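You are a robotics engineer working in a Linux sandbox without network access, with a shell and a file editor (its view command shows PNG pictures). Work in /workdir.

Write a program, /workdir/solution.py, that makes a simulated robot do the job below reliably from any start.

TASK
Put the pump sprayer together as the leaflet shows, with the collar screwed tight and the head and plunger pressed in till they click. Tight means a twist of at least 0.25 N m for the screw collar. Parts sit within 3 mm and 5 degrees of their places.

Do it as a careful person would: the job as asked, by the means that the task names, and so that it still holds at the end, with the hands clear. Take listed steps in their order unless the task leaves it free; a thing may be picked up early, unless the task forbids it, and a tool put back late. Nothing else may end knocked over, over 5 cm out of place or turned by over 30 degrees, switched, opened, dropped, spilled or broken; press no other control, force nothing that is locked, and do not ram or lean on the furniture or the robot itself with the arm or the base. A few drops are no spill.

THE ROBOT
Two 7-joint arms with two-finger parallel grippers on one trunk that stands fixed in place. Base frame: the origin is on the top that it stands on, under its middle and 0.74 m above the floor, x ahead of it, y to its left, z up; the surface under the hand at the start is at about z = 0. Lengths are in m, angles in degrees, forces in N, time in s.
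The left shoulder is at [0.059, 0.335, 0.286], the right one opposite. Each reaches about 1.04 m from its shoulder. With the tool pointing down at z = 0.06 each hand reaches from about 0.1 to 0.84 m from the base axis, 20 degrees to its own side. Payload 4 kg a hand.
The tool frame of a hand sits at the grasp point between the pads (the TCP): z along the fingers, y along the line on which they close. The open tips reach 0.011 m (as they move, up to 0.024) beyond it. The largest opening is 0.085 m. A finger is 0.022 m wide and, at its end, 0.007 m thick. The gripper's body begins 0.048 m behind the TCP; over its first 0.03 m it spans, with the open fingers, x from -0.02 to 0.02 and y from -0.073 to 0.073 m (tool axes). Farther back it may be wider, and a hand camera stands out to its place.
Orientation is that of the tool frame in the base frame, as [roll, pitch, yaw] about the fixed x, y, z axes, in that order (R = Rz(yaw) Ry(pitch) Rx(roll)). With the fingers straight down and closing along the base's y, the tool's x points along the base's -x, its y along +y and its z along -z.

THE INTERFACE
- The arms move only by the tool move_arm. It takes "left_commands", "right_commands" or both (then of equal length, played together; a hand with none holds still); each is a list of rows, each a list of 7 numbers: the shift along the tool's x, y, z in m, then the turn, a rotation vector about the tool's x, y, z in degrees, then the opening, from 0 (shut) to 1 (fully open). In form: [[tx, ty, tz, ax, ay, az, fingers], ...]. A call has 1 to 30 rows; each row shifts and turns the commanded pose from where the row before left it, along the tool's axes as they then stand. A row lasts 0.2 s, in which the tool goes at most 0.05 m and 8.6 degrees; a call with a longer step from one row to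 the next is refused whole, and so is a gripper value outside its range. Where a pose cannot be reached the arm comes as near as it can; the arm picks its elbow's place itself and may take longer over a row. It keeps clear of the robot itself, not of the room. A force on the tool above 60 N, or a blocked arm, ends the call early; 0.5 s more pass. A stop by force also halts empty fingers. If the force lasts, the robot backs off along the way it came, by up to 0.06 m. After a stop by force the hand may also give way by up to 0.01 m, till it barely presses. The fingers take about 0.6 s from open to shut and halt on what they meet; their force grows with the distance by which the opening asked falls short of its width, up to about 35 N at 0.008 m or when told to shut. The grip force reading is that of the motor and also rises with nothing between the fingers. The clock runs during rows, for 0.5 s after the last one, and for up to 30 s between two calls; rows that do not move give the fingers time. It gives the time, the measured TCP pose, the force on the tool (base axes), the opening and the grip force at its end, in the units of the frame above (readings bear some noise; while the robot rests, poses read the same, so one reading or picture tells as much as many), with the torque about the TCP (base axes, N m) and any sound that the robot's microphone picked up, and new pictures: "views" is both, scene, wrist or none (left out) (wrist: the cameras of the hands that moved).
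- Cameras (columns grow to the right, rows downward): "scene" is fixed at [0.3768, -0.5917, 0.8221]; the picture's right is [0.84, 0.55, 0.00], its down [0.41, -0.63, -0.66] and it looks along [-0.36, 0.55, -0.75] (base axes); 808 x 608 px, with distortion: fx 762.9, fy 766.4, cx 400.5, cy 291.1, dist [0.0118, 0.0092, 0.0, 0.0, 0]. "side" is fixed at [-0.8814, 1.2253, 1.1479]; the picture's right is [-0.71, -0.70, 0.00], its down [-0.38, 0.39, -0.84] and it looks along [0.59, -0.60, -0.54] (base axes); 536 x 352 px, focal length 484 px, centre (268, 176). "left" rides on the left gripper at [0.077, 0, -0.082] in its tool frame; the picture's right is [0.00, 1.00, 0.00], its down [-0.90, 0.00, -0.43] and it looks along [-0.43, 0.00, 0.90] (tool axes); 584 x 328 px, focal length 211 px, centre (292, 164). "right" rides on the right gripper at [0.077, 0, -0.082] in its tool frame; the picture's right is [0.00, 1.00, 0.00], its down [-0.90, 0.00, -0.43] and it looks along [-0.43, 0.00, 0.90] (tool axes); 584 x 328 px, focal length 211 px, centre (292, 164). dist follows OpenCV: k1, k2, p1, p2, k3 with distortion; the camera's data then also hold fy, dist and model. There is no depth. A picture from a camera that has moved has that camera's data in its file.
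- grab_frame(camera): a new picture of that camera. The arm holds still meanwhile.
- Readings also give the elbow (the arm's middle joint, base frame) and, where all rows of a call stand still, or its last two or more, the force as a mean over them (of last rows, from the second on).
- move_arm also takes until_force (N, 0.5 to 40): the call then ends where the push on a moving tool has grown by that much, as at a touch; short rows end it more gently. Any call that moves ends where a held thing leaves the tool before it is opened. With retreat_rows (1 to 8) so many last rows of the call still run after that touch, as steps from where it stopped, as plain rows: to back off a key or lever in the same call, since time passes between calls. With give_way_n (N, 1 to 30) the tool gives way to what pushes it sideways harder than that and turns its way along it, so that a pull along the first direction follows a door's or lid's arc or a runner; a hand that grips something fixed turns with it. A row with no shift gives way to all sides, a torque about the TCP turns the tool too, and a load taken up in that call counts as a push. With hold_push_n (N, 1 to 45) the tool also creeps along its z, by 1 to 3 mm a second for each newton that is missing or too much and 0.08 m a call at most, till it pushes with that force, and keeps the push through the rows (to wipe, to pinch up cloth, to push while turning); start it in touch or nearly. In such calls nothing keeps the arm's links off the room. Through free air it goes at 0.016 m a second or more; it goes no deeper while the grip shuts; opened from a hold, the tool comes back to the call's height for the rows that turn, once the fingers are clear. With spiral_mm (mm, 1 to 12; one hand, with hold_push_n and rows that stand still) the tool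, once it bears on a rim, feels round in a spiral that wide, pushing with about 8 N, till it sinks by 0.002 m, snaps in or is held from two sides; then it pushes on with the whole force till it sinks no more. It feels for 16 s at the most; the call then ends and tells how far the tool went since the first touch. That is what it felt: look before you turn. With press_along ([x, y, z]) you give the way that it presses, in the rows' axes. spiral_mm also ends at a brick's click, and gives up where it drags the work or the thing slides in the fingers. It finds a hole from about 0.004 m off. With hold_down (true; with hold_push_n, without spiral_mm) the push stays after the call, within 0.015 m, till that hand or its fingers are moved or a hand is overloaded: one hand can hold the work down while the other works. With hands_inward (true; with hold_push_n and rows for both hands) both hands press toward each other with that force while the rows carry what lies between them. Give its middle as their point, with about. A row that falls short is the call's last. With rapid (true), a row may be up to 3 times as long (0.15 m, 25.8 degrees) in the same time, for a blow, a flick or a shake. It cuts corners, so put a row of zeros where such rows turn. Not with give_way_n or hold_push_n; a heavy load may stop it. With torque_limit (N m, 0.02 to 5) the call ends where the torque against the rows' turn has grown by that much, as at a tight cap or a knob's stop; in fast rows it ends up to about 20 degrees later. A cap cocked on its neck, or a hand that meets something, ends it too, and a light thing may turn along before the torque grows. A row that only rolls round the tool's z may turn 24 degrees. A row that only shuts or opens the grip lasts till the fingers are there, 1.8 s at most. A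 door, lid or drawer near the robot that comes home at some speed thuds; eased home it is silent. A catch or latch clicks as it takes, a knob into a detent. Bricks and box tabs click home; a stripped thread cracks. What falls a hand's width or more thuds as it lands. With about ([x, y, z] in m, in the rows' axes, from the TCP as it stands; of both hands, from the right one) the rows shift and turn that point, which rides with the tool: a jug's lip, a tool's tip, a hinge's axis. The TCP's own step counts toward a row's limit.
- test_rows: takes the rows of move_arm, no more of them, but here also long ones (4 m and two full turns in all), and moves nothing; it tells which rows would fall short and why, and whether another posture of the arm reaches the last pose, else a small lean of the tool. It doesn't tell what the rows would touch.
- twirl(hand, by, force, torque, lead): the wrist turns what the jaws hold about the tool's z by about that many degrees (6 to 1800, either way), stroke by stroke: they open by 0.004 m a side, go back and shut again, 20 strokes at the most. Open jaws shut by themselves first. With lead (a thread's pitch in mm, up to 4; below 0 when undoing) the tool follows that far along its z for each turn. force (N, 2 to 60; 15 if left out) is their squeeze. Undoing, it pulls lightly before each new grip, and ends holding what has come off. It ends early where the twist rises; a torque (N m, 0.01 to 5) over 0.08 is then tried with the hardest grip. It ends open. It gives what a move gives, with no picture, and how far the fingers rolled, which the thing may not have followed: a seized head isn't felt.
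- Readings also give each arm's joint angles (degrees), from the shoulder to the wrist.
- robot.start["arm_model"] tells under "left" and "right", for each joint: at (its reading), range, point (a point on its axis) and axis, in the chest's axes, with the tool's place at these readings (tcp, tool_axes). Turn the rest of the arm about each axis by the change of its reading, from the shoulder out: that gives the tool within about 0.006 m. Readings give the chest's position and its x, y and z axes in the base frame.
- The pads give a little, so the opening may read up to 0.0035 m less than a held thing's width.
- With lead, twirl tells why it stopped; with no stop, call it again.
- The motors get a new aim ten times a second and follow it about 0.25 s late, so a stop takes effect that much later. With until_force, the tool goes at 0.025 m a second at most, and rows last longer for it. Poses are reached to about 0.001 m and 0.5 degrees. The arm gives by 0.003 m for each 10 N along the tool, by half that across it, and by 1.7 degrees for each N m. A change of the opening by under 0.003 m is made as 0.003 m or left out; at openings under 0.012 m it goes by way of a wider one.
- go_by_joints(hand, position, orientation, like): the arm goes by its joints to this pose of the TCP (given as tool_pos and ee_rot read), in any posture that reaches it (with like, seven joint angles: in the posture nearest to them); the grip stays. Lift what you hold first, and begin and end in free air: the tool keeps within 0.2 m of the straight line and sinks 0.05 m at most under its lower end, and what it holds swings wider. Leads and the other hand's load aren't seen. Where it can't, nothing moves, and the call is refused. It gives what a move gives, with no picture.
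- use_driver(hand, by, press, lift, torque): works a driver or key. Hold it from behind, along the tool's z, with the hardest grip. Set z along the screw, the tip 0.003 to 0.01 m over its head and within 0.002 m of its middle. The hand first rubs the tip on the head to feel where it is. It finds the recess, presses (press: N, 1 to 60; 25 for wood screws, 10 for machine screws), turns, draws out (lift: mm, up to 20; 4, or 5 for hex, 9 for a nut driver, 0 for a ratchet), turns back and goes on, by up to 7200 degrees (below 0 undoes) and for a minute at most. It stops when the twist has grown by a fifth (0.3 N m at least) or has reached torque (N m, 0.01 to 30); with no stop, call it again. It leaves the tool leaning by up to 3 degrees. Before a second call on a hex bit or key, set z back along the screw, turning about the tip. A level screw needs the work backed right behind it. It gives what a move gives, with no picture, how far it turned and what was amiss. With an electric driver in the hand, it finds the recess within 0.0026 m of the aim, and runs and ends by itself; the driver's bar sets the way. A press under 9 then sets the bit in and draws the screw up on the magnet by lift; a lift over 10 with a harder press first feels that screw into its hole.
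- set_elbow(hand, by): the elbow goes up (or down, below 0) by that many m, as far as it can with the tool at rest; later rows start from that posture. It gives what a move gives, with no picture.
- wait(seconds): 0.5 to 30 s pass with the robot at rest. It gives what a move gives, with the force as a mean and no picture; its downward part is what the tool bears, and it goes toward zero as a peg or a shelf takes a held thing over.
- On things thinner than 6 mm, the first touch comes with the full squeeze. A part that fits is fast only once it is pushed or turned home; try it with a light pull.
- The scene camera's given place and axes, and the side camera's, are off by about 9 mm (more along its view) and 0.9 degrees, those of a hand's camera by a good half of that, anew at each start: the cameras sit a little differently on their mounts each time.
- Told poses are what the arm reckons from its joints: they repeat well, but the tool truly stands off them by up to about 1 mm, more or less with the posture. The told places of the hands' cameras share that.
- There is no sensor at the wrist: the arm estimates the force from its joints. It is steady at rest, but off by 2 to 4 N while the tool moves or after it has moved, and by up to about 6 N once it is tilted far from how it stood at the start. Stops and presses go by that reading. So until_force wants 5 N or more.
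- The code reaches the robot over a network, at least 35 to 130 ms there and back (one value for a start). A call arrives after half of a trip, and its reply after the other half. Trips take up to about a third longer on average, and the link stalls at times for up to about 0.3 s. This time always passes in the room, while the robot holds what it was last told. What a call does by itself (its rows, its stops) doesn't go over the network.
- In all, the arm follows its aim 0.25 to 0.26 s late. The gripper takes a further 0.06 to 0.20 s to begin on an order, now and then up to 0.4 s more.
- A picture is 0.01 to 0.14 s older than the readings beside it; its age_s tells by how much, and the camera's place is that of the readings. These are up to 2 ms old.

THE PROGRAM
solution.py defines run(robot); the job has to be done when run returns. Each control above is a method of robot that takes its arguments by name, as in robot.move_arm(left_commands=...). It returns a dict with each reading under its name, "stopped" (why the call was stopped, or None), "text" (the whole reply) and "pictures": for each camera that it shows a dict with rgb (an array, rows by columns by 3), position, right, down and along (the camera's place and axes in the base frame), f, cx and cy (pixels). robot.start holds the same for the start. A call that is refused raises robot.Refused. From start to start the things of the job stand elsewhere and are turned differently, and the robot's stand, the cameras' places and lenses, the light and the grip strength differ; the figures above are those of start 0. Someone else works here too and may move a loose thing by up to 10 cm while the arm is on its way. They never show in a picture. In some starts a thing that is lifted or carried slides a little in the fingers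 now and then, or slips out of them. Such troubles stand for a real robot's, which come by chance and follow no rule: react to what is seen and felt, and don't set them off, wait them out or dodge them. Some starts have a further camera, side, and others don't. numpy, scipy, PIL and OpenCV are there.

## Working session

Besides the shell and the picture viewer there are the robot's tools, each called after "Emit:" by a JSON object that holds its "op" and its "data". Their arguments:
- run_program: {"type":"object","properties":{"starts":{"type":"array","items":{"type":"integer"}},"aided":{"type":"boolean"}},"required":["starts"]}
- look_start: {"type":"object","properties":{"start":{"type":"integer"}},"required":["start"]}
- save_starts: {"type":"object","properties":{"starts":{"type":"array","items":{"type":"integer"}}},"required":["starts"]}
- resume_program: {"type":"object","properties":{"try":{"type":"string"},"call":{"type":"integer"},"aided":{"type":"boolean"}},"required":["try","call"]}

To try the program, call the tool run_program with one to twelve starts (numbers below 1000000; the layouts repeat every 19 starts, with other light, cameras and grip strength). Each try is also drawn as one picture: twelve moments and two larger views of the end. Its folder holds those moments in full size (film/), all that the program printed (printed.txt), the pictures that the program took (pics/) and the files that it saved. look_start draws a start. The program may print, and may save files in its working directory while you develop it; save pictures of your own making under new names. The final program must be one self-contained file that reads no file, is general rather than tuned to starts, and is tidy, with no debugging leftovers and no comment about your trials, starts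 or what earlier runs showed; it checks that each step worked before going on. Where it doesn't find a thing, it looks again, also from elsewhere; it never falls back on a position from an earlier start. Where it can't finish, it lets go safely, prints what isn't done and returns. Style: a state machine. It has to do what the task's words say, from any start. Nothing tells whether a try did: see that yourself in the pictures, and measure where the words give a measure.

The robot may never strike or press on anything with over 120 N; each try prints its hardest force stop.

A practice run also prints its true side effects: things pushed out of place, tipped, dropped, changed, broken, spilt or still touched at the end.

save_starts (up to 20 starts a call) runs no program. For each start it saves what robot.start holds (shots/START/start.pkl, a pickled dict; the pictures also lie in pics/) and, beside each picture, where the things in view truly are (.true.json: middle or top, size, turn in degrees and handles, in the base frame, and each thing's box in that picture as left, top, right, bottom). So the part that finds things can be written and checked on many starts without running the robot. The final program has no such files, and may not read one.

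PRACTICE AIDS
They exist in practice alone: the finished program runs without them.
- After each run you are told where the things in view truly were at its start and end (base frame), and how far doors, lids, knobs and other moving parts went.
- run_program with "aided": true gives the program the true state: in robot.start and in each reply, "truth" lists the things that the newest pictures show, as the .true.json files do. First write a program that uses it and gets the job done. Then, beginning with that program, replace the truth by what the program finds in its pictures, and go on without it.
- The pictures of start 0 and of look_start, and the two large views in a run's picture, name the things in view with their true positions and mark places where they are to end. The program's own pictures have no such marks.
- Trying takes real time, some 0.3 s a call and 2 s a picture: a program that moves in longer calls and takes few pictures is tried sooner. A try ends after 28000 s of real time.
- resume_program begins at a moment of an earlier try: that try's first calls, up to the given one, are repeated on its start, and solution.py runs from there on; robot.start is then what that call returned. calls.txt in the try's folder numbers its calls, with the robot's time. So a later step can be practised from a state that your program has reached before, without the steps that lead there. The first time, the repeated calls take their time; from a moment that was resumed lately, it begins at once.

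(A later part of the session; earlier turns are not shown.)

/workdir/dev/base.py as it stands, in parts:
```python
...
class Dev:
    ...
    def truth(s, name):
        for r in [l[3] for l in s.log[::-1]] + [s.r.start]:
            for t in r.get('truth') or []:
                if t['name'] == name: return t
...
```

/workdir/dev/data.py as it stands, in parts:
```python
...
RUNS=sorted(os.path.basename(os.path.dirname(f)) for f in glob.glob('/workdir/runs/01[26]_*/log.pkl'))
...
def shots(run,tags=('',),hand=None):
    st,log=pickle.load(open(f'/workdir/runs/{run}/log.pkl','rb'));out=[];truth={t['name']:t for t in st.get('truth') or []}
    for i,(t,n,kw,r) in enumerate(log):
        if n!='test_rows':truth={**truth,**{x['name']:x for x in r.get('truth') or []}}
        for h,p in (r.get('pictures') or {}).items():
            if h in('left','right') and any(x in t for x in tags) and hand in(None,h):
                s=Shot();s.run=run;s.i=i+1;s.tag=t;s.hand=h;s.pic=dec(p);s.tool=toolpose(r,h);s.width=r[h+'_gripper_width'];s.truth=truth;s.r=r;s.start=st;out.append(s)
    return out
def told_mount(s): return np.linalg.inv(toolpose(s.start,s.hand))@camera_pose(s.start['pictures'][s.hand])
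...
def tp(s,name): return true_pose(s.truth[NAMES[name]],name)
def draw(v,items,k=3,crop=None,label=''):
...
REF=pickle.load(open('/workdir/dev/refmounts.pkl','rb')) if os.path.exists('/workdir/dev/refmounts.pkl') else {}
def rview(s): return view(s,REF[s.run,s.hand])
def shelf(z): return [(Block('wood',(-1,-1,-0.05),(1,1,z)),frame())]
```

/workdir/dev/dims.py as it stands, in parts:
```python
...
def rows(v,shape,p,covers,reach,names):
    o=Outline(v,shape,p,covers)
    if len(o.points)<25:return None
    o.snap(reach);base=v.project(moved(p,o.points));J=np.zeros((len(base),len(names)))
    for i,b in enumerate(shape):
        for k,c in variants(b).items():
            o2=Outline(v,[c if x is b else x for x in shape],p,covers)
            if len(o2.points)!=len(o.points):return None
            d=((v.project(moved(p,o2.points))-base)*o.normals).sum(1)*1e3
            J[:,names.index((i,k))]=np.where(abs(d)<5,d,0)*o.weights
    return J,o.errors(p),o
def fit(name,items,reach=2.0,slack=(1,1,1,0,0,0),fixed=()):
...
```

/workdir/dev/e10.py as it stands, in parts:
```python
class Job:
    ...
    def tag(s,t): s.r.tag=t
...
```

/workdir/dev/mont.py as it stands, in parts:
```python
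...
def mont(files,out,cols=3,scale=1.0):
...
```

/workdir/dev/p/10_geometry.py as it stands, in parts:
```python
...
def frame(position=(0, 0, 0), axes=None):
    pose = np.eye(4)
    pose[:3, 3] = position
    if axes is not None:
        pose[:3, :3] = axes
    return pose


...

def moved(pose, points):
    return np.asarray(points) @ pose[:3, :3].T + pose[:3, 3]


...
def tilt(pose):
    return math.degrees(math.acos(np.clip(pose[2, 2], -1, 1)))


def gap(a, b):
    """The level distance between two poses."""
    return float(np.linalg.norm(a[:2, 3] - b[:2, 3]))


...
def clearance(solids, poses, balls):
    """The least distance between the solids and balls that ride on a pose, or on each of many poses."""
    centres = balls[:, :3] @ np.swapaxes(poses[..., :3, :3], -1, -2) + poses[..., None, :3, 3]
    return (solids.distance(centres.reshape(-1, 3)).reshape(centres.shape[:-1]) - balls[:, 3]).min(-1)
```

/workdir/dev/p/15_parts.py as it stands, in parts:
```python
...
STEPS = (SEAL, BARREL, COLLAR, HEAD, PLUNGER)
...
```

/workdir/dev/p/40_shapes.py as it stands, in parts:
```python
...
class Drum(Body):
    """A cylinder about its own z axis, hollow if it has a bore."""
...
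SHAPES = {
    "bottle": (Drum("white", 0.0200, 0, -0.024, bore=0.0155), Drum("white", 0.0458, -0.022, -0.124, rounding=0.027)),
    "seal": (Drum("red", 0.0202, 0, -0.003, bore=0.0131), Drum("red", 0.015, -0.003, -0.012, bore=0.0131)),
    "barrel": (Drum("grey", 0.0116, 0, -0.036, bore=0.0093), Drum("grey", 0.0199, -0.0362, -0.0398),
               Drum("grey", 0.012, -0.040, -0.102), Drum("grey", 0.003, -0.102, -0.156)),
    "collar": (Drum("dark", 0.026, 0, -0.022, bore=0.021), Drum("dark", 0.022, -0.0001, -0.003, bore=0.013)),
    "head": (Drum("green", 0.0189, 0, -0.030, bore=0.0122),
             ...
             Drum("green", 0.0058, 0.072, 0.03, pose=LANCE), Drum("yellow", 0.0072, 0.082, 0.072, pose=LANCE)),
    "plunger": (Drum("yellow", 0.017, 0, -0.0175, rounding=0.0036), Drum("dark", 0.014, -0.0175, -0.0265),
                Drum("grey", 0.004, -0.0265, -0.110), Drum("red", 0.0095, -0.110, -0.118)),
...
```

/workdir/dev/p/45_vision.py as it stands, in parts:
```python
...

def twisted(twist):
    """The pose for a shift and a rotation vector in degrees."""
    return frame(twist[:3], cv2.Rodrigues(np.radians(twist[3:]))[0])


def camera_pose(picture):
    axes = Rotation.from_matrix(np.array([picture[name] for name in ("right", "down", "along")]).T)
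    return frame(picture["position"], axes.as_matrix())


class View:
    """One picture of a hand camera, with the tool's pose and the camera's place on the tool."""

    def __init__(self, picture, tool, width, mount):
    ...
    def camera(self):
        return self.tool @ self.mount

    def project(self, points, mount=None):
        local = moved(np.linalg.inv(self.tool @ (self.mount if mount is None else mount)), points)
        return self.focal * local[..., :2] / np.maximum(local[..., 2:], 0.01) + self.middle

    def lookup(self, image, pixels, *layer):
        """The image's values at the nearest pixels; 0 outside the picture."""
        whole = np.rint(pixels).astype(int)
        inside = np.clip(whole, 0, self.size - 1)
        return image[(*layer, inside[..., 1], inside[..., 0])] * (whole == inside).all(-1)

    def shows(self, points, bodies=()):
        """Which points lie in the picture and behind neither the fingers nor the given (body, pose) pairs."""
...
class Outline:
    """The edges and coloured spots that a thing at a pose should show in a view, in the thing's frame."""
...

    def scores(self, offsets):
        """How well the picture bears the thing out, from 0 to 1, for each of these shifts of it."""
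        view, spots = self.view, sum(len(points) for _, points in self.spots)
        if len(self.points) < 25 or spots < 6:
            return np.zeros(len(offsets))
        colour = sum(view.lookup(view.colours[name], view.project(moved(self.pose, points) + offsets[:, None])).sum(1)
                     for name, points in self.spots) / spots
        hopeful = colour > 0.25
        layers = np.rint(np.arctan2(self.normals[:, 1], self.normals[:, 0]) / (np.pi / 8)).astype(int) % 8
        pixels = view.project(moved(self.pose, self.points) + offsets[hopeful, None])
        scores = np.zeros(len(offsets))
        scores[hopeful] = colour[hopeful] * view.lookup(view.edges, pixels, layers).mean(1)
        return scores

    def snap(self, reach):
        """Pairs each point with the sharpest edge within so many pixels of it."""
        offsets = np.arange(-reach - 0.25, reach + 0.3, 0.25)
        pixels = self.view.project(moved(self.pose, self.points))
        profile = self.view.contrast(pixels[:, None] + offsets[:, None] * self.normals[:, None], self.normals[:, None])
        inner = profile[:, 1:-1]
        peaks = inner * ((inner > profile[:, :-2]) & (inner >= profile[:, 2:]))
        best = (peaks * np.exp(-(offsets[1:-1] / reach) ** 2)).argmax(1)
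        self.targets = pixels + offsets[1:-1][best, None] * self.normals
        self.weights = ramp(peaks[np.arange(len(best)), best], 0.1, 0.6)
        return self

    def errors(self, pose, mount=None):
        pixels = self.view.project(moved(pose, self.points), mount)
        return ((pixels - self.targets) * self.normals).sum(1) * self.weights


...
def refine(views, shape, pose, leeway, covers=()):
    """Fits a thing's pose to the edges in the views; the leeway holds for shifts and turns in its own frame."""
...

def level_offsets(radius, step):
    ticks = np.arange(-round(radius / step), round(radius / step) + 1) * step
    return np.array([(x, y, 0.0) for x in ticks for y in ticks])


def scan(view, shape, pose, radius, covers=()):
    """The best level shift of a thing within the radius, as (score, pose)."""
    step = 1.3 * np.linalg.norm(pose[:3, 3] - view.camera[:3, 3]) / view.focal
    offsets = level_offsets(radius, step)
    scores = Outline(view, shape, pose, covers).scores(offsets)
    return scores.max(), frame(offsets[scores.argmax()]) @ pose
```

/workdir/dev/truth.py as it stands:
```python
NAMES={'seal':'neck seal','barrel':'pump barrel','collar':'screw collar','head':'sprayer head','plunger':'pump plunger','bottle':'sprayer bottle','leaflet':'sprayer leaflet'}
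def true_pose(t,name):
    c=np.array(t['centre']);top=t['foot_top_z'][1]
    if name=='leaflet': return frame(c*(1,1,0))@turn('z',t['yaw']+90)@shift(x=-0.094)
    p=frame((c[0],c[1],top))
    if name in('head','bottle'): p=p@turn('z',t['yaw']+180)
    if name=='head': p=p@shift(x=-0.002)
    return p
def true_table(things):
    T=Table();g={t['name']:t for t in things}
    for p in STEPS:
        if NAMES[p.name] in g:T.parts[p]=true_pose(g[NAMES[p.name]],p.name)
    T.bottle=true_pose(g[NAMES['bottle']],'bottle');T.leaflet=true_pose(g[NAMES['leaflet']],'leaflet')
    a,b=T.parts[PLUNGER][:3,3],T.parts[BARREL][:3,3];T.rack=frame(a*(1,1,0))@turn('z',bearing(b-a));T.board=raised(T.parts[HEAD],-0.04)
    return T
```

```bash
cd /workdir && cat > dev/t_cal2.py <<'E'
exec(open('/workdir/dev/data.py').read())
from multiprocessing import Pool
def one(a):
    run,h=a;S=shots(run,('overview','cal'),h)
    if len(S)<6 or h=='left' and 0:return None
    V=[rview(s) for s in S];s=S[-1];m0=told_mount(s);mr=REF[a]
    names=[n for n in SHAPES if n=='bottle' or gap(tp(s,n),tp(s,'bottle'))>0.02]
    O=[]
    for v in V:
        for k,n in enumerate(names):
            p=tp(s,n);cv=shelf(0.129) if n in('barrel','plunger') else []
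            if v.shows(p[None,:3,3]).all():
                sc,q=scan(v,SHAPES[n],p,0.004,cv)
                if sc>0.3:O.append((k,Outline(v,SHAPES[n],refine([v],SHAPES[n],q,(0.01,0.01,0.002,0,0,0),cv),cv).snap(1.5)))
    out={}
    for label,use,rob,fixxy in(('all',names,0,0),('all rob',names,1,0),('bottle',['bottle'],1,0),('nobottle',[n for n in names if n!='bottle'],1,0),('truthxy',names,1,1)):
        base=[tp(s,n) for n in names]
        L=np.array([[0.003,0.003,0.007,0.35,0.35,0.35]]+[[0.02*(1-fixxy),0.02*(1-fixxy),0,0,0,1*(n=='head')] if n in use else [0]*6 for n in names]);xx=np.zeros(L.shape)
        def err(x):
            mm=m0@twisted(x[0]);pp=[b@twisted(t) for b,t in zip(base,x[1:])]
            return np.concatenate([o.errors(pp[k],mm) for k,o in O if names[k] in use])
        def f(z,rob):
            xx[L>0]=z*L[L>0];e=err(xx)
            return np.r_[(np.sign(e)*np.sqrt(np.log1p((e/0.8)**2))*0.8 if rob else e)*0.3,z]
        z=least_squares(f,np.zeros((L>0).sum()),method='lm',args=(0,)).x
        if rob:z=least_squares(f,z,method='lm',args=(1,)).x
        f(z,0);m=m0@twisted(xx[0]);X=np.array([[0,0,0.02,1]]).T;d=(mr@np.linalg.inv(m)@X-X)[:3,0]*1e3
        out[label]=np.r_[d,d[0]+0.76*d[2],np.degrees(cv2.Rodrigues((np.linalg.inv(m)@mr)[:3,:3])[0].ravel())]
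    return a,out
if __name__=='__main__':
    R=[r for r in Pool(2).map(one,[(r,h) for r in RUNS for h in('left','right')],1) if r]
    for h in('left','right'):
      for k in R[0][1]:
        D=np.array([o[k] for a,o in R if a[1]==h]);print(h,k.ljust(9),'mean',D.mean(0).round(2),'sd',D.std(0).round(2))
E
export OMP_NUM_THREADS=1; time python dev/t_cal2.py
```

```text
left all       mean [ 1.19 -0.26 -1.07  0.38 -0.16  0.05 -0.05] sd [0.63 0.3  0.55 0.87 0.13 0.16 0.28]
left all rob   mean [ 0.71 -0.26 -0.66  0.21 -0.09  0.05 -0.05] sd [0.42 0.36 0.63 0.68 0.09 0.18 0.3 ]
left bottle    mean [ 1.4  -0.22 -2.06 -0.16 -0.12  0.04 -0.09] sd [0.59 0.43 0.79 0.84 0.19 0.19 0.34]
left nobottle  mean [-0.3  -0.22  0.98  0.45  0.02  0.04 -0.06] sd [0.45 0.88 0.88 0.74 0.11 0.22 0.31]
left truthxy   mean [ 0.39 -0.27 -0.13  0.3  -0.05  0.03  0.02] sd [0.56 0.3  0.61 0.57 0.11 0.08 0.06]
right all       mean [ 0.37 -0.06 -0.96 -0.36 -0.01 -0.04  0.11] sd [0.38 0.31 0.29 0.35 0.09 0.09 0.2 ]
right all rob   mean [ 0.24 -0.07 -0.78 -0.36 -0.   -0.04  0.11] sd [0.39 0.28 0.33 0.39 0.09 0.1  0.21]
right bottle    mean [ 0.95  0.   -2.43 -0.89 -0.08 -0.06  0.11] sd [0.56 0.47 0.61 0.24 0.13 0.14 0.25]
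right nobottle  mean [ 0.04 -0.09  0.49  0.41 -0.02 -0.04  0.13] sd [0.46 0.38 0.45 0.63 0.11 0.12 0.21]
right truthxy   mean [ 0.02 -0.05 -0.15 -0.1   0.    0.01  0.03] sd [0.49 0.28 0.53 0.4  0.12 0.06 0.07]
real	0m35.687s
user	1m8.255s
sys	0m0.737s
```

```bash
cd /workdir && sed -i 's/Drum("white", 0.0200, 0, -0.024, bore=0.0155), Drum("white", 0.0458, -0.022, -0.124, rounding=0.027)/Drum("white", 0.0197, 0, -0.024, bore=0.0155), Drum("white", 0.0453, -0.022, -0.124, rounding=0.027)/' dev/p/40_shapes.py && export OMP_NUM_THREADS=1; python dev/t_cal2.py | grep -E "rob|bottle"
cat > dev/held.py <<'E'
exec(open('/workdir/dev/dims.py').read().split("if __name__")[0])
def held(name,runs=RUNS,tags=('lifted','above')):
    """(view, nominal pose from the grip, truth centre, truth tilt)"""
    out=[];part={p.name:p for p in STEPS}[name]
    for run in runs:
        S=shots(run,(name+':',))
        g=[s for s in S if s.tag.endswith('gripped')];l=[s for s in S if s.tag.endswith('last')]
        if not g or REF.get((run,g[0].hand)) is None:continue
        v=rview(l[-1]);p=tp(l[-1],name);cv=shelf(0.129) if name in('barrel','plunger') else []
        q=refine([v],SHAPES[name],scan(v,SHAPES[name],p,0.003,cv)[1],(0.02,0.02,0,0,0,5*(name=='head')),cv)
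        grip=np.linalg.inv(g[0].tool)@q;grip[1,3]=0
        for s in S:
            if s.tag.split(':')[1] in tags and s.width>0.01:
                t=s.truth[NAMES[name]];pose=s.tool@grip;d=np.array(t['centre'])-moved(pose,(0.002*(name=='head'),0,-t['size'][2]/2))
                out.append((rview(s),pose,s.tool[:3,:3].T@d*1e3,t['tilt']))
    return out
if __name__=='__main__':
    ims=[]
    for name in('barrel','plunger'):
        H=[h for h in held(name,tags=('above',)) if h[3]==0 and np.linalg.norm(h[2])<2]
        lee=(0.001,0.001,0.001,1,1,0)
        fit(name,[(v,p,[],lee) for v,p,_,_ in H],fixed=[(0,'top')])
        for v,p,_,_ in H[:4]:
            q=refine([v],SHAPES[name],p,lee);ims.append(draw(v,[Outline(v,SHAPES[name],q)],5,(80,150)))
    mont(ims,'/workdir/v/a.png',4)
E
python dev/held.py
```

```text
left all rob   mean [ 1.51 -0.23 -1.35  0.49 -0.19  0.05 -0.05] sd [0.59 0.46 0.88 0.84 0.12 0.19 0.3 ]
left bottle    mean [ 2.72 -0.16 -3.74 -0.12 -0.25  0.04 -0.09] sd [0.76 0.53 0.97 1.11 0.25 0.2  0.34]
left nobottle  mean [-0.3  -0.22  0.98  0.45  0.02  0.04 -0.06] sd [0.45 0.88 0.88 0.74 0.11 0.22 0.31]
right all rob   mean [ 0.57 -0.06 -1.42 -0.51 -0.03 -0.04  0.12] sd [0.42 0.28 0.35 0.38 0.09 0.1  0.21]
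right bottle    mean [ 1.84  0.02 -4.3  -1.43 -0.15 -0.06  0.11] sd [0.61 0.48 0.68 0.29 0.13 0.15 0.25]
right nobottle  mean [ 0.04 -0.09  0.49  0.41 -0.02 -0.04  0.13] sd [0.46 0.38 0.45 0.63 0.11 0.12 0.21]Traceback (most recent call last):
  File "/workdir/dev/held.py", line 22, in <module>
    fit(name,[(v,p,[],lee) for v,p,_,_ in H],fixed=[(0,'top')])
    ~~~^^^^^^^^^^^^^^^^^^^^^^^^^^^^^^^^^^^^^^^^^^^^^^^^^^^^^^^^
  File "<string>", line 45, in fit
ValueError: need at least one array to concatenate
```

View /workdir/v/a.png

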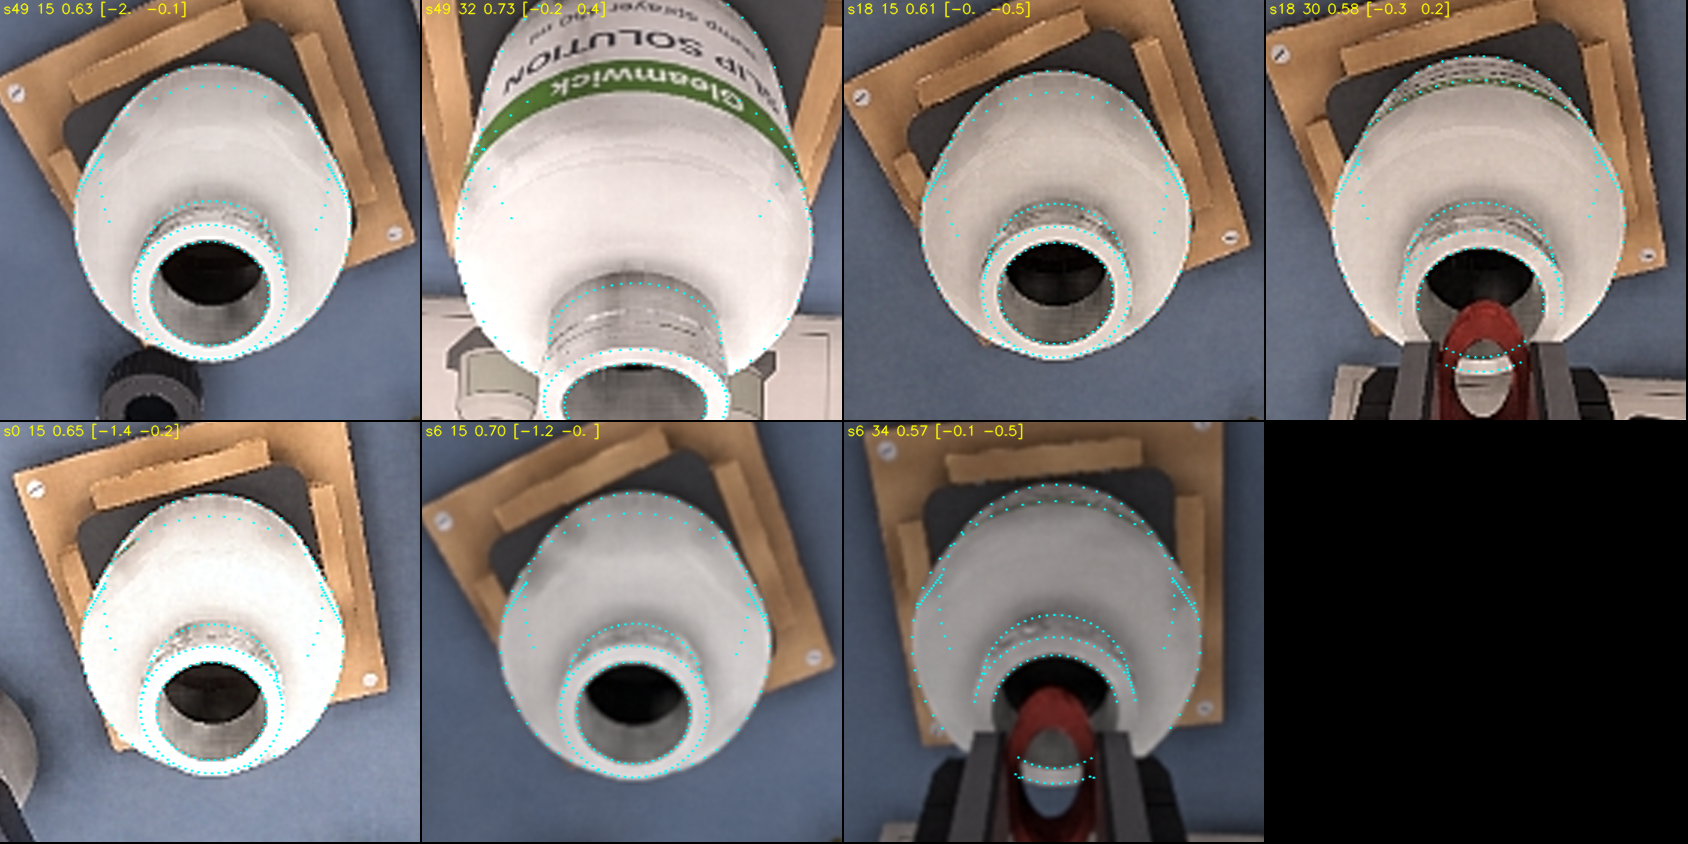

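```bash
cd /workdir && sed -i 's/Drum("white", 0.0197, 0, -0.024, bore=0.0155), Drum("white", 0.0453, -0.022, -0.124, rounding=0.027)/Drum("white", 0.0203, 0, -0.024, bore=0.0155), Drum("white", 0.0462, -0.022, -0.124, rounding=0.027)/; s/Drum("grey", 0.012, -0.040, -0.102)/Drum("grey", 0.012, -0.0398, -0.102)/' dev/p/40_shapes.py && sed -i 's/J\[:,names.index((i,k))\]=/J[:,names.index((i,k))]=/; s/if len(o2.points)!=len(o.points):return None/if len(o2.points)!=len(o.points):continue/' dev/dims.py && export OMP_NUM_THREADS=1; python dev/t_cal2.py | grep -E "rob|t bottle"; python dev/held.py
```

```text
left all rob   mean [-0.15 -0.25  0.13 -0.05  0.02  0.05 -0.05] sd [0.3  0.28 0.45 0.41 0.08 0.17 0.3 ]
left bottle    mean [ 0.1  -0.21 -0.5  -0.28  0.    0.05 -0.09] sd [0.51 0.34 0.72 0.5  0.17 0.19 0.34]
right all rob   mean [-0.08 -0.07 -0.2  -0.23  0.03 -0.04  0.12] sd [0.38 0.27 0.32 0.4  0.09 0.1  0.21]
right bottle    mean [ 0.16  0.   -0.88 -0.51 -0.   -0.06  0.11] sd [0.49 0.48 0.55 0.23 0.12 0.15 0.25]
barrel 15 mad 0.50 tool-frame err mean [-0.57  0.02  0.41] sd [0.64 0.47 0.44]
   0 radius -0.17(0.08) bottom -0.33(0.32) bore -0.17(0.04)
   1 radius -0.02(0.06) bottom +0.44(0.19)
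   2 radius +0.48(0.07) bottom -0.52(0.33)
   3 radius +0.16(0.09) bottom -2.24(0.46)
plunger 12 mad 0.50 tool-frame err mean [-0.29 -0.22  0.61] sd [0.28 0.28 0.45]
   0 radius -0.23(0.11) bottom -1.09(0.30) rounding +0.07(0.29)
   1 radius -0.27(0.17) bottom +0.17(0.41)
   2 radius +0.19(0.05)
   3 radius -0.84(0.08) top +1.05(0.37) bottom +1.37(0.43)
```

View /workdir/v/a.png

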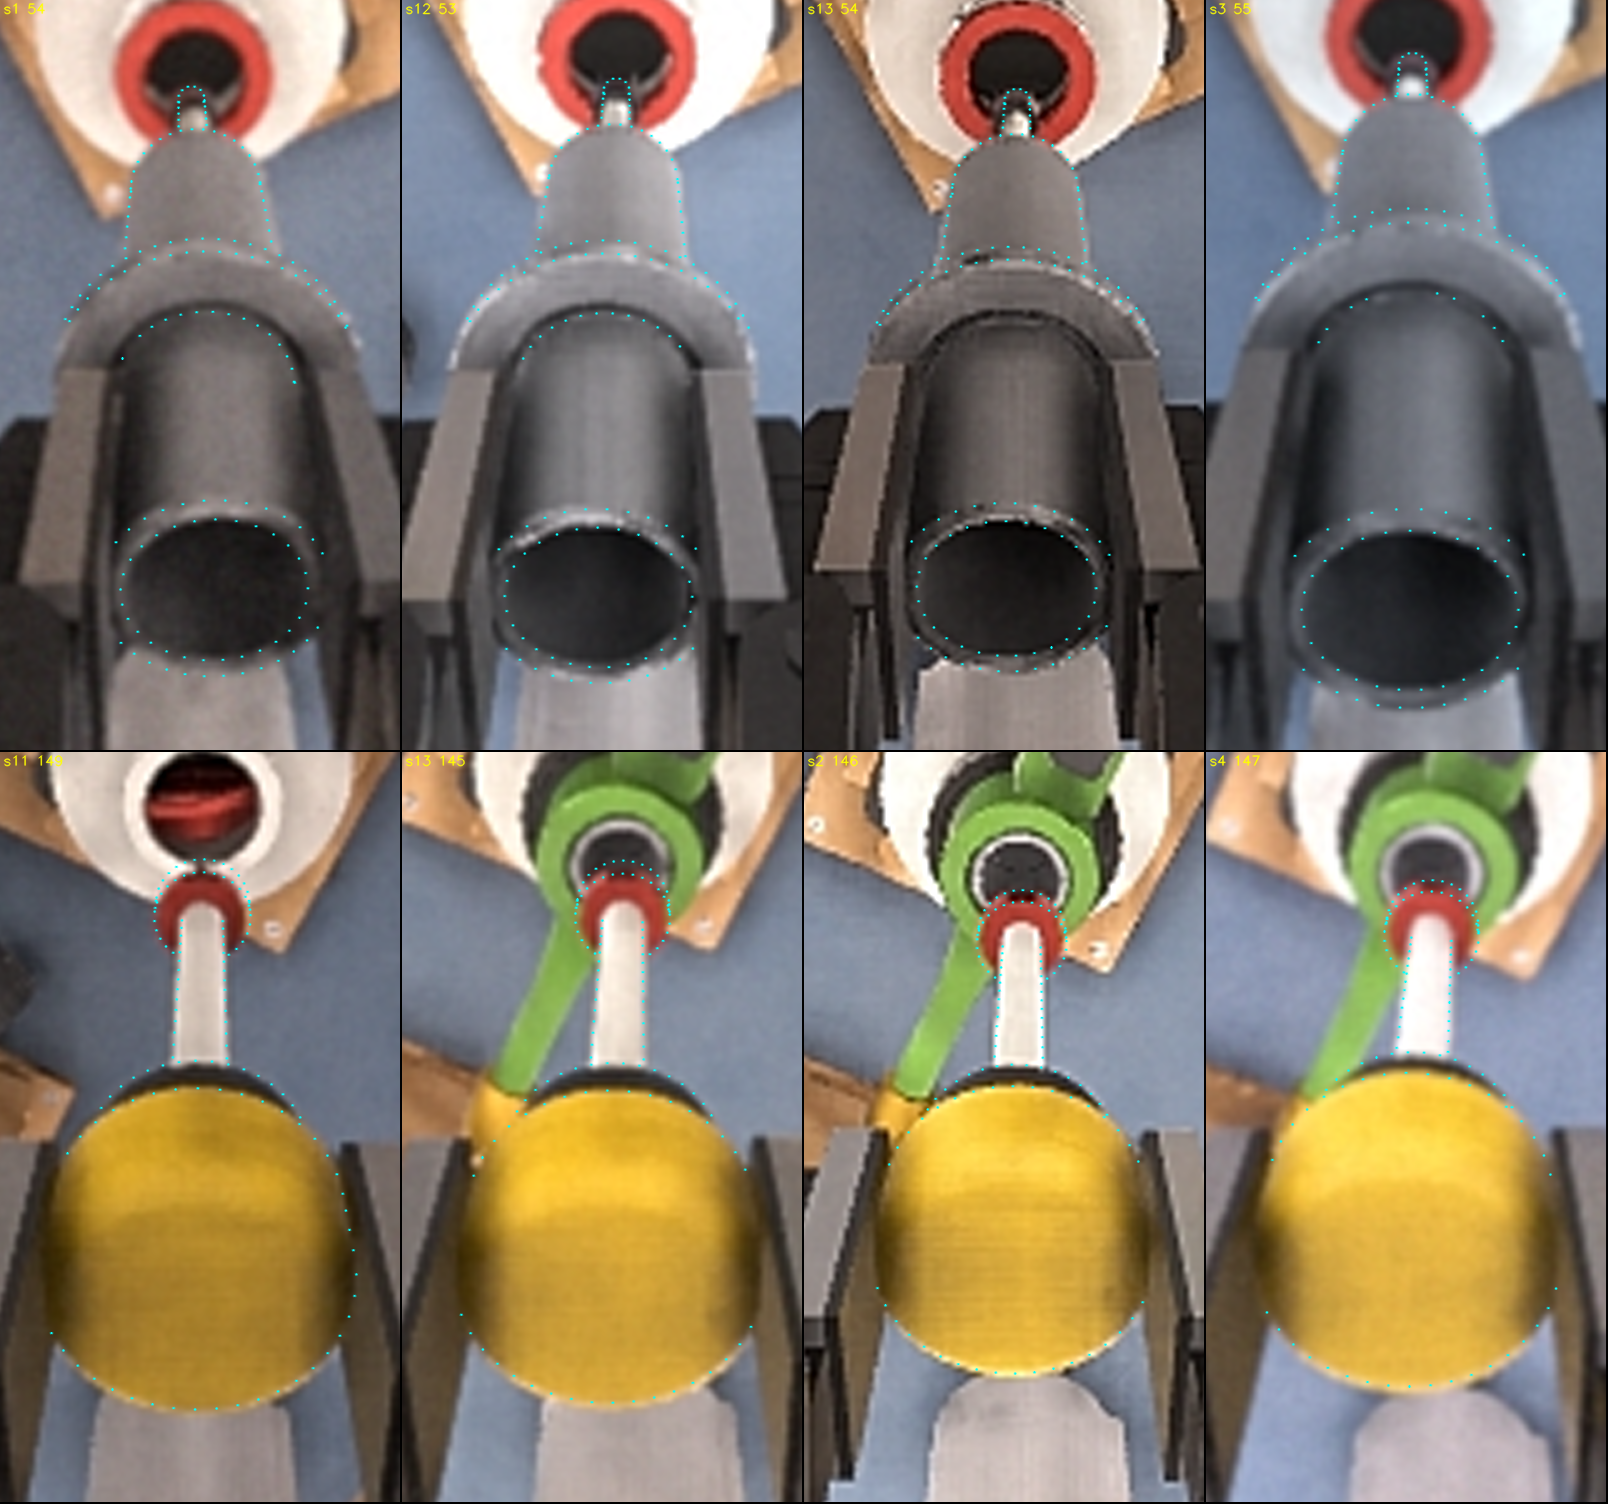

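```bash
cd /workdir && python - <<'E'
s=open('/workdir/dev/p/40_shapes.py').read()
a=s.index('    "barrel": (');b=s.index('    "collar"')
s=s[:a]+'''    "barrel": (Drum("grey", 0.0116, 0, -0.0362, bore=0.0093), Drum("grey", 0.0199, -0.0362, -0.0395),
               Drum("grey", 0.0124, -0.0395, -0.1025), Drum("grey", 0.003, -0.1025, -0.156)),
'''+s[b:]
a=s.index('    "plunger": (');b=s.index('}\n',a)
s=s[:a]+'''    "plunger": (Drum("yellow", 0.0169, 0, -0.018, rounding=0.0036), Drum("dark", 0.0138, -0.018, -0.0265),
                Drum("grey", 0.0041, -0.0265, -0.108), Drum("red", 0.0085, -0.108, -0.118, rounding=0.001)),
'''+s[b:]
open('/workdir/dev/p/40_shapes.py','w').write(s)
s=open('/workdir/dev/p/45_vision.py').read()
a=s.index("    def scores(");b=s.index("    def snap(")
s=s[:a]+'''    def scores(self, poses):
        """How well the picture bears the thing out, from 0 to 1, at each of many poses near this one."""
        view, spots = self.view, sum(len(points) for _, points in self.spots)
        scores = np.zeros(len(poses))
        if len(self.points) < 25 or spots < 6:
            return scores
        colour = sum(view.lookup(view.colours[name], view.project(moved(poses, points))).sum(1)
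                     for name, points in self.spots) / spots
        hopeful = colour > 0.25
        layers = np.rint(np.arctan2(self.normals[:, 1], self.normals[:, 0]) / (np.pi / 8)).astype(int) % 8
        edges = view.lookup(view.edges, view.project(moved(poses[hopeful], self.points)), layers)
        scores[hopeful] = colour[hopeful] * edges.mean(1)
        return scores

    def best(self, poses):
        scores = self.scores(poses)
        return scores.max(), poses[scores.argmax()]

'''+s[b:]
a=s.index("def twisted(");b=s.index("def camera_pose")
s=s[:a]+s[b:]
a=s.index("def level_offsets")
s=s[:a]+'''def grid(*spans):
    """Poses on a grid; each span is the twist's index, how far it goes either way and its step."""
    ticks = [[0.0]] * 6
    for index, reach, step in spans:
        ticks[index] = np.arange(-round(reach / step), round(reach / step) + 1) * step
    return twisted(np.stack(np.meshgrid(*ticks), -1).reshape(-1, 6))


def scan(view, shape, pose, radius, covers=()):
    """The best level shift of a thing within the radius, as (score, pose)."""
    step = 1.3 * np.linalg.norm(pose[:3, 3] - view.camera[:3, 3]) / view.focal
    return Outline(view, shape, pose, covers).best(grid((0, radius, step), (1, radius, step)) @ pose)


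def track(view, shape, grip, pivot):
    """Where a held part sits after any slide between the fingers, as (score, pose in the tool frame)."""
    about = view.tool @ frame(pivot)
    shifts, tilts, spins = grid((0, 0.015, 7e-4), (2, 0.03, 7e-4)), grid((3, 9, 0.4), (4, 16, 0.4)), grid((5, 14, 0.5))
    found = []
    for stages in ((), (shifts, tilts), (tilts, shifts), (spins, shifts, tilts)):
        pose = view.tool @ grip
        for moves in stages:
            pose = Outline(view, shape, pose).best(about @ moves @ np.linalg.inv(about) @ pose)[1]
        pose = refine([view], shape, pose, (0.002, 0.002, 0.002, 2, 2, 2))
        found.append((Outline(view, shape, pose).best(pose[None])[0], np.linalg.inv(view.tool) @ pose))
    return max(found, key=lambda option: option[0])
'''
open('/workdir/dev/p/45_vision.py','w').write(s)
s=open('/workdir/dev/p/10_geometry.py').read()
s=s.replace('''def moved(pose, points):
    return np.asarray(points) @ pose[:3, :3].T + pose[:3, 3]
''','''def twisted(twist):
    """The pose for a shift and a rotation vector in degrees, or a stack of poses for rows of them."""
    poses = np.tile(np.eye(4), (*twist.shape[:-1], 1, 1))
    poses[..., :3, 3] = twist[..., :3]
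    poses[..., :3, :3] = Rotation.from_rotvec(twist[..., 3:], degrees=True).as_matrix()
    return poses


def moved(pose, points):
    """Points carried by a pose, or by each of a stack of poses."""
    offset = pose[:3, 3] if pose.ndim == 2 else pose[:, None, :3, 3]
    return np.asarray(points) @ np.swapaxes(pose[..., :3, :3], -1, -2) + offset
''')
s=s.replace("    centres = balls[:, :3] @ np.swapaxes(poses[..., :3, :3], -1, -2) + poses[..., None, :3, 3]\n","    centres = moved(poses, balls[:, :3])\n")
open('/workdir/dev/p/10_geometry.py','w').write(s)
E
cat > dev/t_track.py <<'E'
exec(open('/workdir/dev/held.py').read().split("if __name__=='__main__':\n    ims")[0])
EDGE_SPACING=0.002
from multiprocessing import Pool
def one(a):
    name,run=a;part={p.name:p for p in STEPS}[name];out=[]
    for v,p,d,tl in held(name,[run]):
        grip=np.linalg.inv(v.tool)@p;t=time.time();sc,g=track(v,SHAPES[name],grip,moved(grip,(0,0,-part.hold)))
        T=v.s.truth[NAMES[name]];c=(0.002*(name=='head'),0,-T['size'][2]/2)
        e=v.tool[:3,:3].T@(moved(v.tool@g,c)-T['centre'])*1e3
        rv=np.degrees(cv2.Rodrigues((g@np.linalg.inv(grip))[:3,:3])[0].ravel())
        out.append((name,run,v.s.tag,sc,d,tl,e,tilt(v.tool@g),rv,time.time()-t,(moved(g,c)-moved(grip,c))*1e3))
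    return out
if __name__=='__main__':
    for name in sys.argv[1:]:
        R=[x for r in Pool(2).map(one,[(name,r) for r in RUNS],1) for x in r]
        calm=[x for x in R if np.linalg.norm(x[4])<2.2 and x[5]==0]
        for tag in('lifted','above'):
            c=[x for x in calm if tag in x[2]]
            print(name,tag,len(c),'score min %.2f med %.2f'%(min(x[3] for x in c),np.median([x[3] for x in c])),'shift',np.mean([x[10] for x in c],0).round(2),np.std([x[10] for x in c],0).round(2),'rot',np.mean([x[8] for x in c],0).round(2),np.std([x[8] for x in c],0).round(2),'t %.1f'%c[0][9])
        for x in R:
            if (not any(x is y for y in calm) or np.linalg.norm(x[6])>2.5 or abs(x[7]-x[5])>1.5) and 'above' in x[2]:print('  ',x[1][4:],'%.2f'%x[3],'true d',x[4].round(1),x[5],'err',x[6].round(1),'tilt %.1f'%x[7],x[8].round(1))
E
export OMP_NUM_THREADS=1; python dev/t_track.py barrel collar head plunger
```

```text
barrel lifted 17 score min 0.62 med 0.72 shift [-1.42 -0.01  2.38] [0.85 0.25 1.05] rot [-0.06  0.67  0.15] [0.21 0.52 3.11] t 0.5
barrel above 15 score min 0.60 med 0.66 shift [-1.15 -0.01  2.53] [1.07 0.35 1.38] rot [-0.05  0.97  2.27] [0.25 0.74 3.58] t 0.5
   start1 0.60 true d [-0.3  0.2  0. ] 0 err [-0.5 -0.3  3.1] tilt 1.6 [0.3 1.4 7. ]
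   start11 0.74 true d [-0.7  0.7 -0.9] 1 err [-1.4 -0.4  3.1] tilt 1.1 [-0.2  1.  -1.5]
   start12 0.69 true d [-0.6 -0.3 -0.1] 0 err [-1.3  0.2  4.1] tilt 0.8 [-0.1  0.8  1. ]
   start2 0.61 true d [-0.1  0.1 20.3] 0 err [ 0.3 -0.5  1.9] tilt 0.8 [0.7 0.7 5.5]
   start4 0.73 true d [ 0.  -0.   0.3] 0 err [-1.4 -0.3  2.8] tilt 1.4 [-0.2  1.3 -0. ]
   start6 0.61 true d [ 0.3  0.8 -0.8] 0 err [-0.6 -0.6  3. ] tilt 1.3 [-0.2  1.2  0. ]
   start8 0.64 true d [-0.3 -0.5 -0. ] 0 err [-1.3  0.7  3.4] tilt 1.4 [-0.2  1.2  3. ]
   start9 0.69 true d [-2.1  0.5  3.7] 2 err [-1.7 -0.5  2.8] tilt 0.8 [-0.1 -0.7 -0. ]
   start15 0.74 true d [-0.2  0.5  0.3] 0 err [-1.3 -0.7  2.4] tilt 1.3 [ 0.1  1.2 -0. ]
   start16 0.62 true d [-0.3 -0.2 -0.2] 0 err [-2.1  0.8  5.3] tilt 2.2 [-0.6  1.9  3. ]
   start17 0.66 true d [-0.3  0.1 -0. ] 0 err [-3.5  0.   2.4] tilt 0.9 [ 0.1 -1.2  0. ]
   start24 0.66 true d [-0.3  0.5 -0.3] 0 err [-1.5  0.1  4.6] tilt 1.8 [-0.1  1.8  6. ]
   start27 0.64 true d [-0.8  0.1 -0.2] 0 err [-0.7  0.3  3.3] tilt 1.3 [-0.1  1.2 -0. ]
   start33 0.67 true d [0.5 0.1 0.2] 1 err [-2.2  0.   3.8] tilt 1.2 [-0.5  1.1  3.5]
   start49 0.73 true d [ 1.   0.7 17.7] 1 err [-1.  -0.5  1.5] tilt 0.2 [ 0.1 -0.   6. ]
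collar lifted 20 score min 0.53 med 0.80 shift [ 0.02 -0.2   0.07] [0.3  0.26 0.34] rot [ 0.02 -0.91 -0.67] [0.59 1.05 1.93] t 0.4
collar above 19 score min 0.69 med 0.78 shift [-0.04 -0.18  0.27] [0.34 0.28 0.44] rot [ 0.   -1.73 -0.97] [0.56 1.03 2.77] t 0.4
   start11 0.79 true d [ 0.6 -0.5  0.3] 0 err [-0.3  0.2 -0.2] tilt 1.8 [ 0.7 -1.8 -0. ]
   start12 0.75 true d [ 0.8 -0.8  0.1] 0 err [-0.6  0.1  0.2] tilt 2.4 [-0.6 -2.2  0. ]
   start13 0.77 true d [-0.2  0.2 -0.9] 0 err [-0.1 -0.2  1.4] tilt 2.2 [ 0.5 -2.4 -0. ]
   start2 0.80 true d [ 0.1  0.  -0.2] 0 err [0.4 0.3 0.1] tilt 2.0 [-0.1 -1.9 -8. ]
   start3 0.77 true d [ 0.3 -0.2  0.1] 0 err [-0.3  0.1  0.3] tilt 2.5 [ 0.2 -2.5 -0. ]
   start4 0.77 true d [ 0.4 -0.2  0.5] 0 err [0.  0.2 0.3] tilt 3.0 [ 1.2 -2.5 -5.5]
   start6 0.77 true d [ 0.1 -0.2  0.2] 0 err [-0.7  0.2  0.7] tilt 2.6 [ 0.7 -2.4 -0. ]
   start7 0.75 true d [-0.4  0.3 -0.3] 0 err [-0.2 -0.   1. ] tilt 2.5 [ 0.1 -2.5  0. ]
   start8 0.82 true d [ 1.5 -0.4 -0.1] 0 err [-1.2  0.3  0.1] tilt 2.1 [-0.2 -2.   2. ]
   start9 0.81 true d [ 0.1  0.3 -0. ] 0 err [-0.3 -0.7  0.6] tilt 2.3 [ 0.1 -2.3 -8. ]
   start15 0.86 true d [ 1.   0.2 -5.6] 0 err [-1.5 -0.3  4.2] tilt 2.4 [ 0.1  2.4 -0. ]
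   start17 0.79 true d [ 0.   0.1 -0.4] 0 err [-0.2  0.1  0.9] tilt 2.4 [-0.2 -2.2  1. ]
   start24 0.69 true d [ 0.4 -0.3  0.2] 0 err [-1.  -0.1  0.8] tilt 3.0 [-0.4 -2.9  0. ]
   start27 0.75 true d [-0.2  0.2  0.2] 0 err [ 0.3 -0.6 -0.1] tilt 2.5 [-0.6 -2.3 -0. ]
   start49 0.78 true d [0.2 0.  0.4] 0 err [-0.4 -0.3  0.2] tilt 2.3 [-0.4 -2.5  0. ]
head lifted 19 score min 0.48 med 0.57 shift [-2.51 -0.11  3.17] [1.68 0.38 2.1 ] rot [-0.25 -2.58  0.12] [1.88 2.64 0.32] t 0.8
head above 17 score min 0.52 med 0.59 shift [-1.56 -0.16  1.53] [1.27 0.22 1.55] rot [-0.69 -4.29  0.21] [1.4  2.89 0.39] t 0.8
   start11 0.59 true d [-0.3 -0.2  0.3] 0 err [-0.6 -0.1  0.5] tilt 7.2 [-0.7 -7.1  0.7]
   start12 0.58 true d [-1.  -0.7  0.8] 0 err [-1.7  0.3  2.9] tilt 1.2 [-1.1  0.3  0.2]
   start13 0.62 true d [-0.3  0.1  0.1] 0 err [-2.3  0.3  1.9] tilt 7.7 [-3.6 -6.8 -0. ]
   start2 0.61 true d [ 0.2  0.2 -0.5] 0 err [-3.  -0.   3.8] tilt 1.7 [ 0.1 -1.6  0.5]
   start3 0.66 true d [ 0.5 -0.3 -0.4] 0 err [-0.9  0.2  0.7] tilt 6.7 [-0.2 -6.6  0. ]
   start4 0.60 true d [-0.1  0.1 -0.4] 0 err [ 0.1 -0.1  0.3] tilt 7.8 [-1.3 -7.7  0.1]
   start6 0.59 true d [-0.2 -0.5  0.4] 0 err [-3.3  0.4  2.9] tilt 2.8 [-0.6 -2.8 -0.4]
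   start7 0.57 true d [ 0.   0.3 -0.6] 2 err [-2.6 -0.1  3.6] tilt 3.6 [-1.1 -3.4 -1.1]
   start8 0.58 true d [-0.9  0.3 -1.3] 0 err [ 0.6 -0.3  0.2] tilt 7.1 [-1.  -6.9 -0.1]
   start9 0.58 true d [-0.1 -0.8  0.1] 0 err [-0.7  0.5  0.5] tilt 7.0 [-0.3 -6.9  0.4]
   start16 0.64 true d [ 0.9 -1.  -0.5] 0 err [-1.6  0.7  0.7] tilt 7.4 [-4.1 -6.1  0.3]
   start17 0.58 true d [-0.  -0.1  0.4] 0 err [-3.2  0.1  3.9] tilt 0.7 [ 0.5 -0.5  0.6]
   start18 0.63 true d [-0.6  0.1  0.1] 0 err [-2.4 -0.6  2.5] tilt 2.3 [ 0.  -2.3  0.6]
   start19 0.59 true d [ 1.   0.2 -0.4] 0 err [-3.3 -0.3  2.6] tilt 2.4 [-0.2 -2.4 -0.6]
   start24 0.52 true d [-0.4 -0.7 -0.5] 0 err [-2.1  0.3  3.4] tilt 1.3 [-0.7 -1.4  0.1]
   start27 0.62 true d [-0.2 -0.4  0.5] 0 err [-0.1  0.1 -0.2] tilt 7.1 [-0.8 -7.1  0. ]
   start33 0.57 true d [-0.4 -0.4  0.2] 2 err [-1.4  0.2  1.4] tilt 3.0 [ 0.  -2.9  0.6]
   start49 0.60 true d [ 0.2 -0.2 -0.3] 0 err [ 0.4 -0.3  0.1] tilt 7.5 [ 2.4 -7.   0.3]
plunger lifted 19 score min 0.77 med 0.88 shift [-0.91 -0.2   0.71] [0.21 0.32 0.44] rot [-0.02 -0.65  2.19] [0.25 0.14 5.51] t 0.3
plunger above 15 score min 0.78 med 0.90 shift [-0.83 -0.15  1.02] [0.42 0.24 0.93] rot [-0.09 -0.5  -0.93] [0.23 0.2  5.38] t 0.4
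   start16 0.83 true d [ 0.1 -1.5  0.3] 1 err [-1.5  0.4  0.6] tilt 1.1 [ 0.1 -1.1 -9.5]
   start18 0.92 true d [ 0.3 -1.4 -0.2] 1 err [-1.1  0.5  0.7] tilt 0.7 [ 0.5 -0.7 -0. ]
   start33 0.87 true d [ 0.4 -0.1 -0.1] 1 err [-1.2  0.2  0.9] tilt 1.0 [-0.7 -0.5 -0.1]
   start49 0.87 true d [0.  2.1 0.7] 4 err [-0.4  0.5  0.6] tilt 3.9 [-3.8 -0.1 12.5]
```

```bash
cd /workdir && python - <<'E'
exec(open('/workdir/dev/held.py').read().split("if __name__=='__main__':\n    ims")[0])
ims=[]
for v,p,d,tl in held('head',['012_start3','016_start49','016_start18'],('gripped','above'))[1:5]:
    ims.append(draw(v,[Outline(v,SHAPES['head'],p)],3,(100,328)))
for v,p,d,tl in held('collar',['016_start15'],('lifted','above')):
    ims.append(draw(v,[Outline(v,SHAPES['collar'],p)],3,(120,328)))
mont(ims,'/workdir/v/a.png',6)
E
```

```text
(no output)
```

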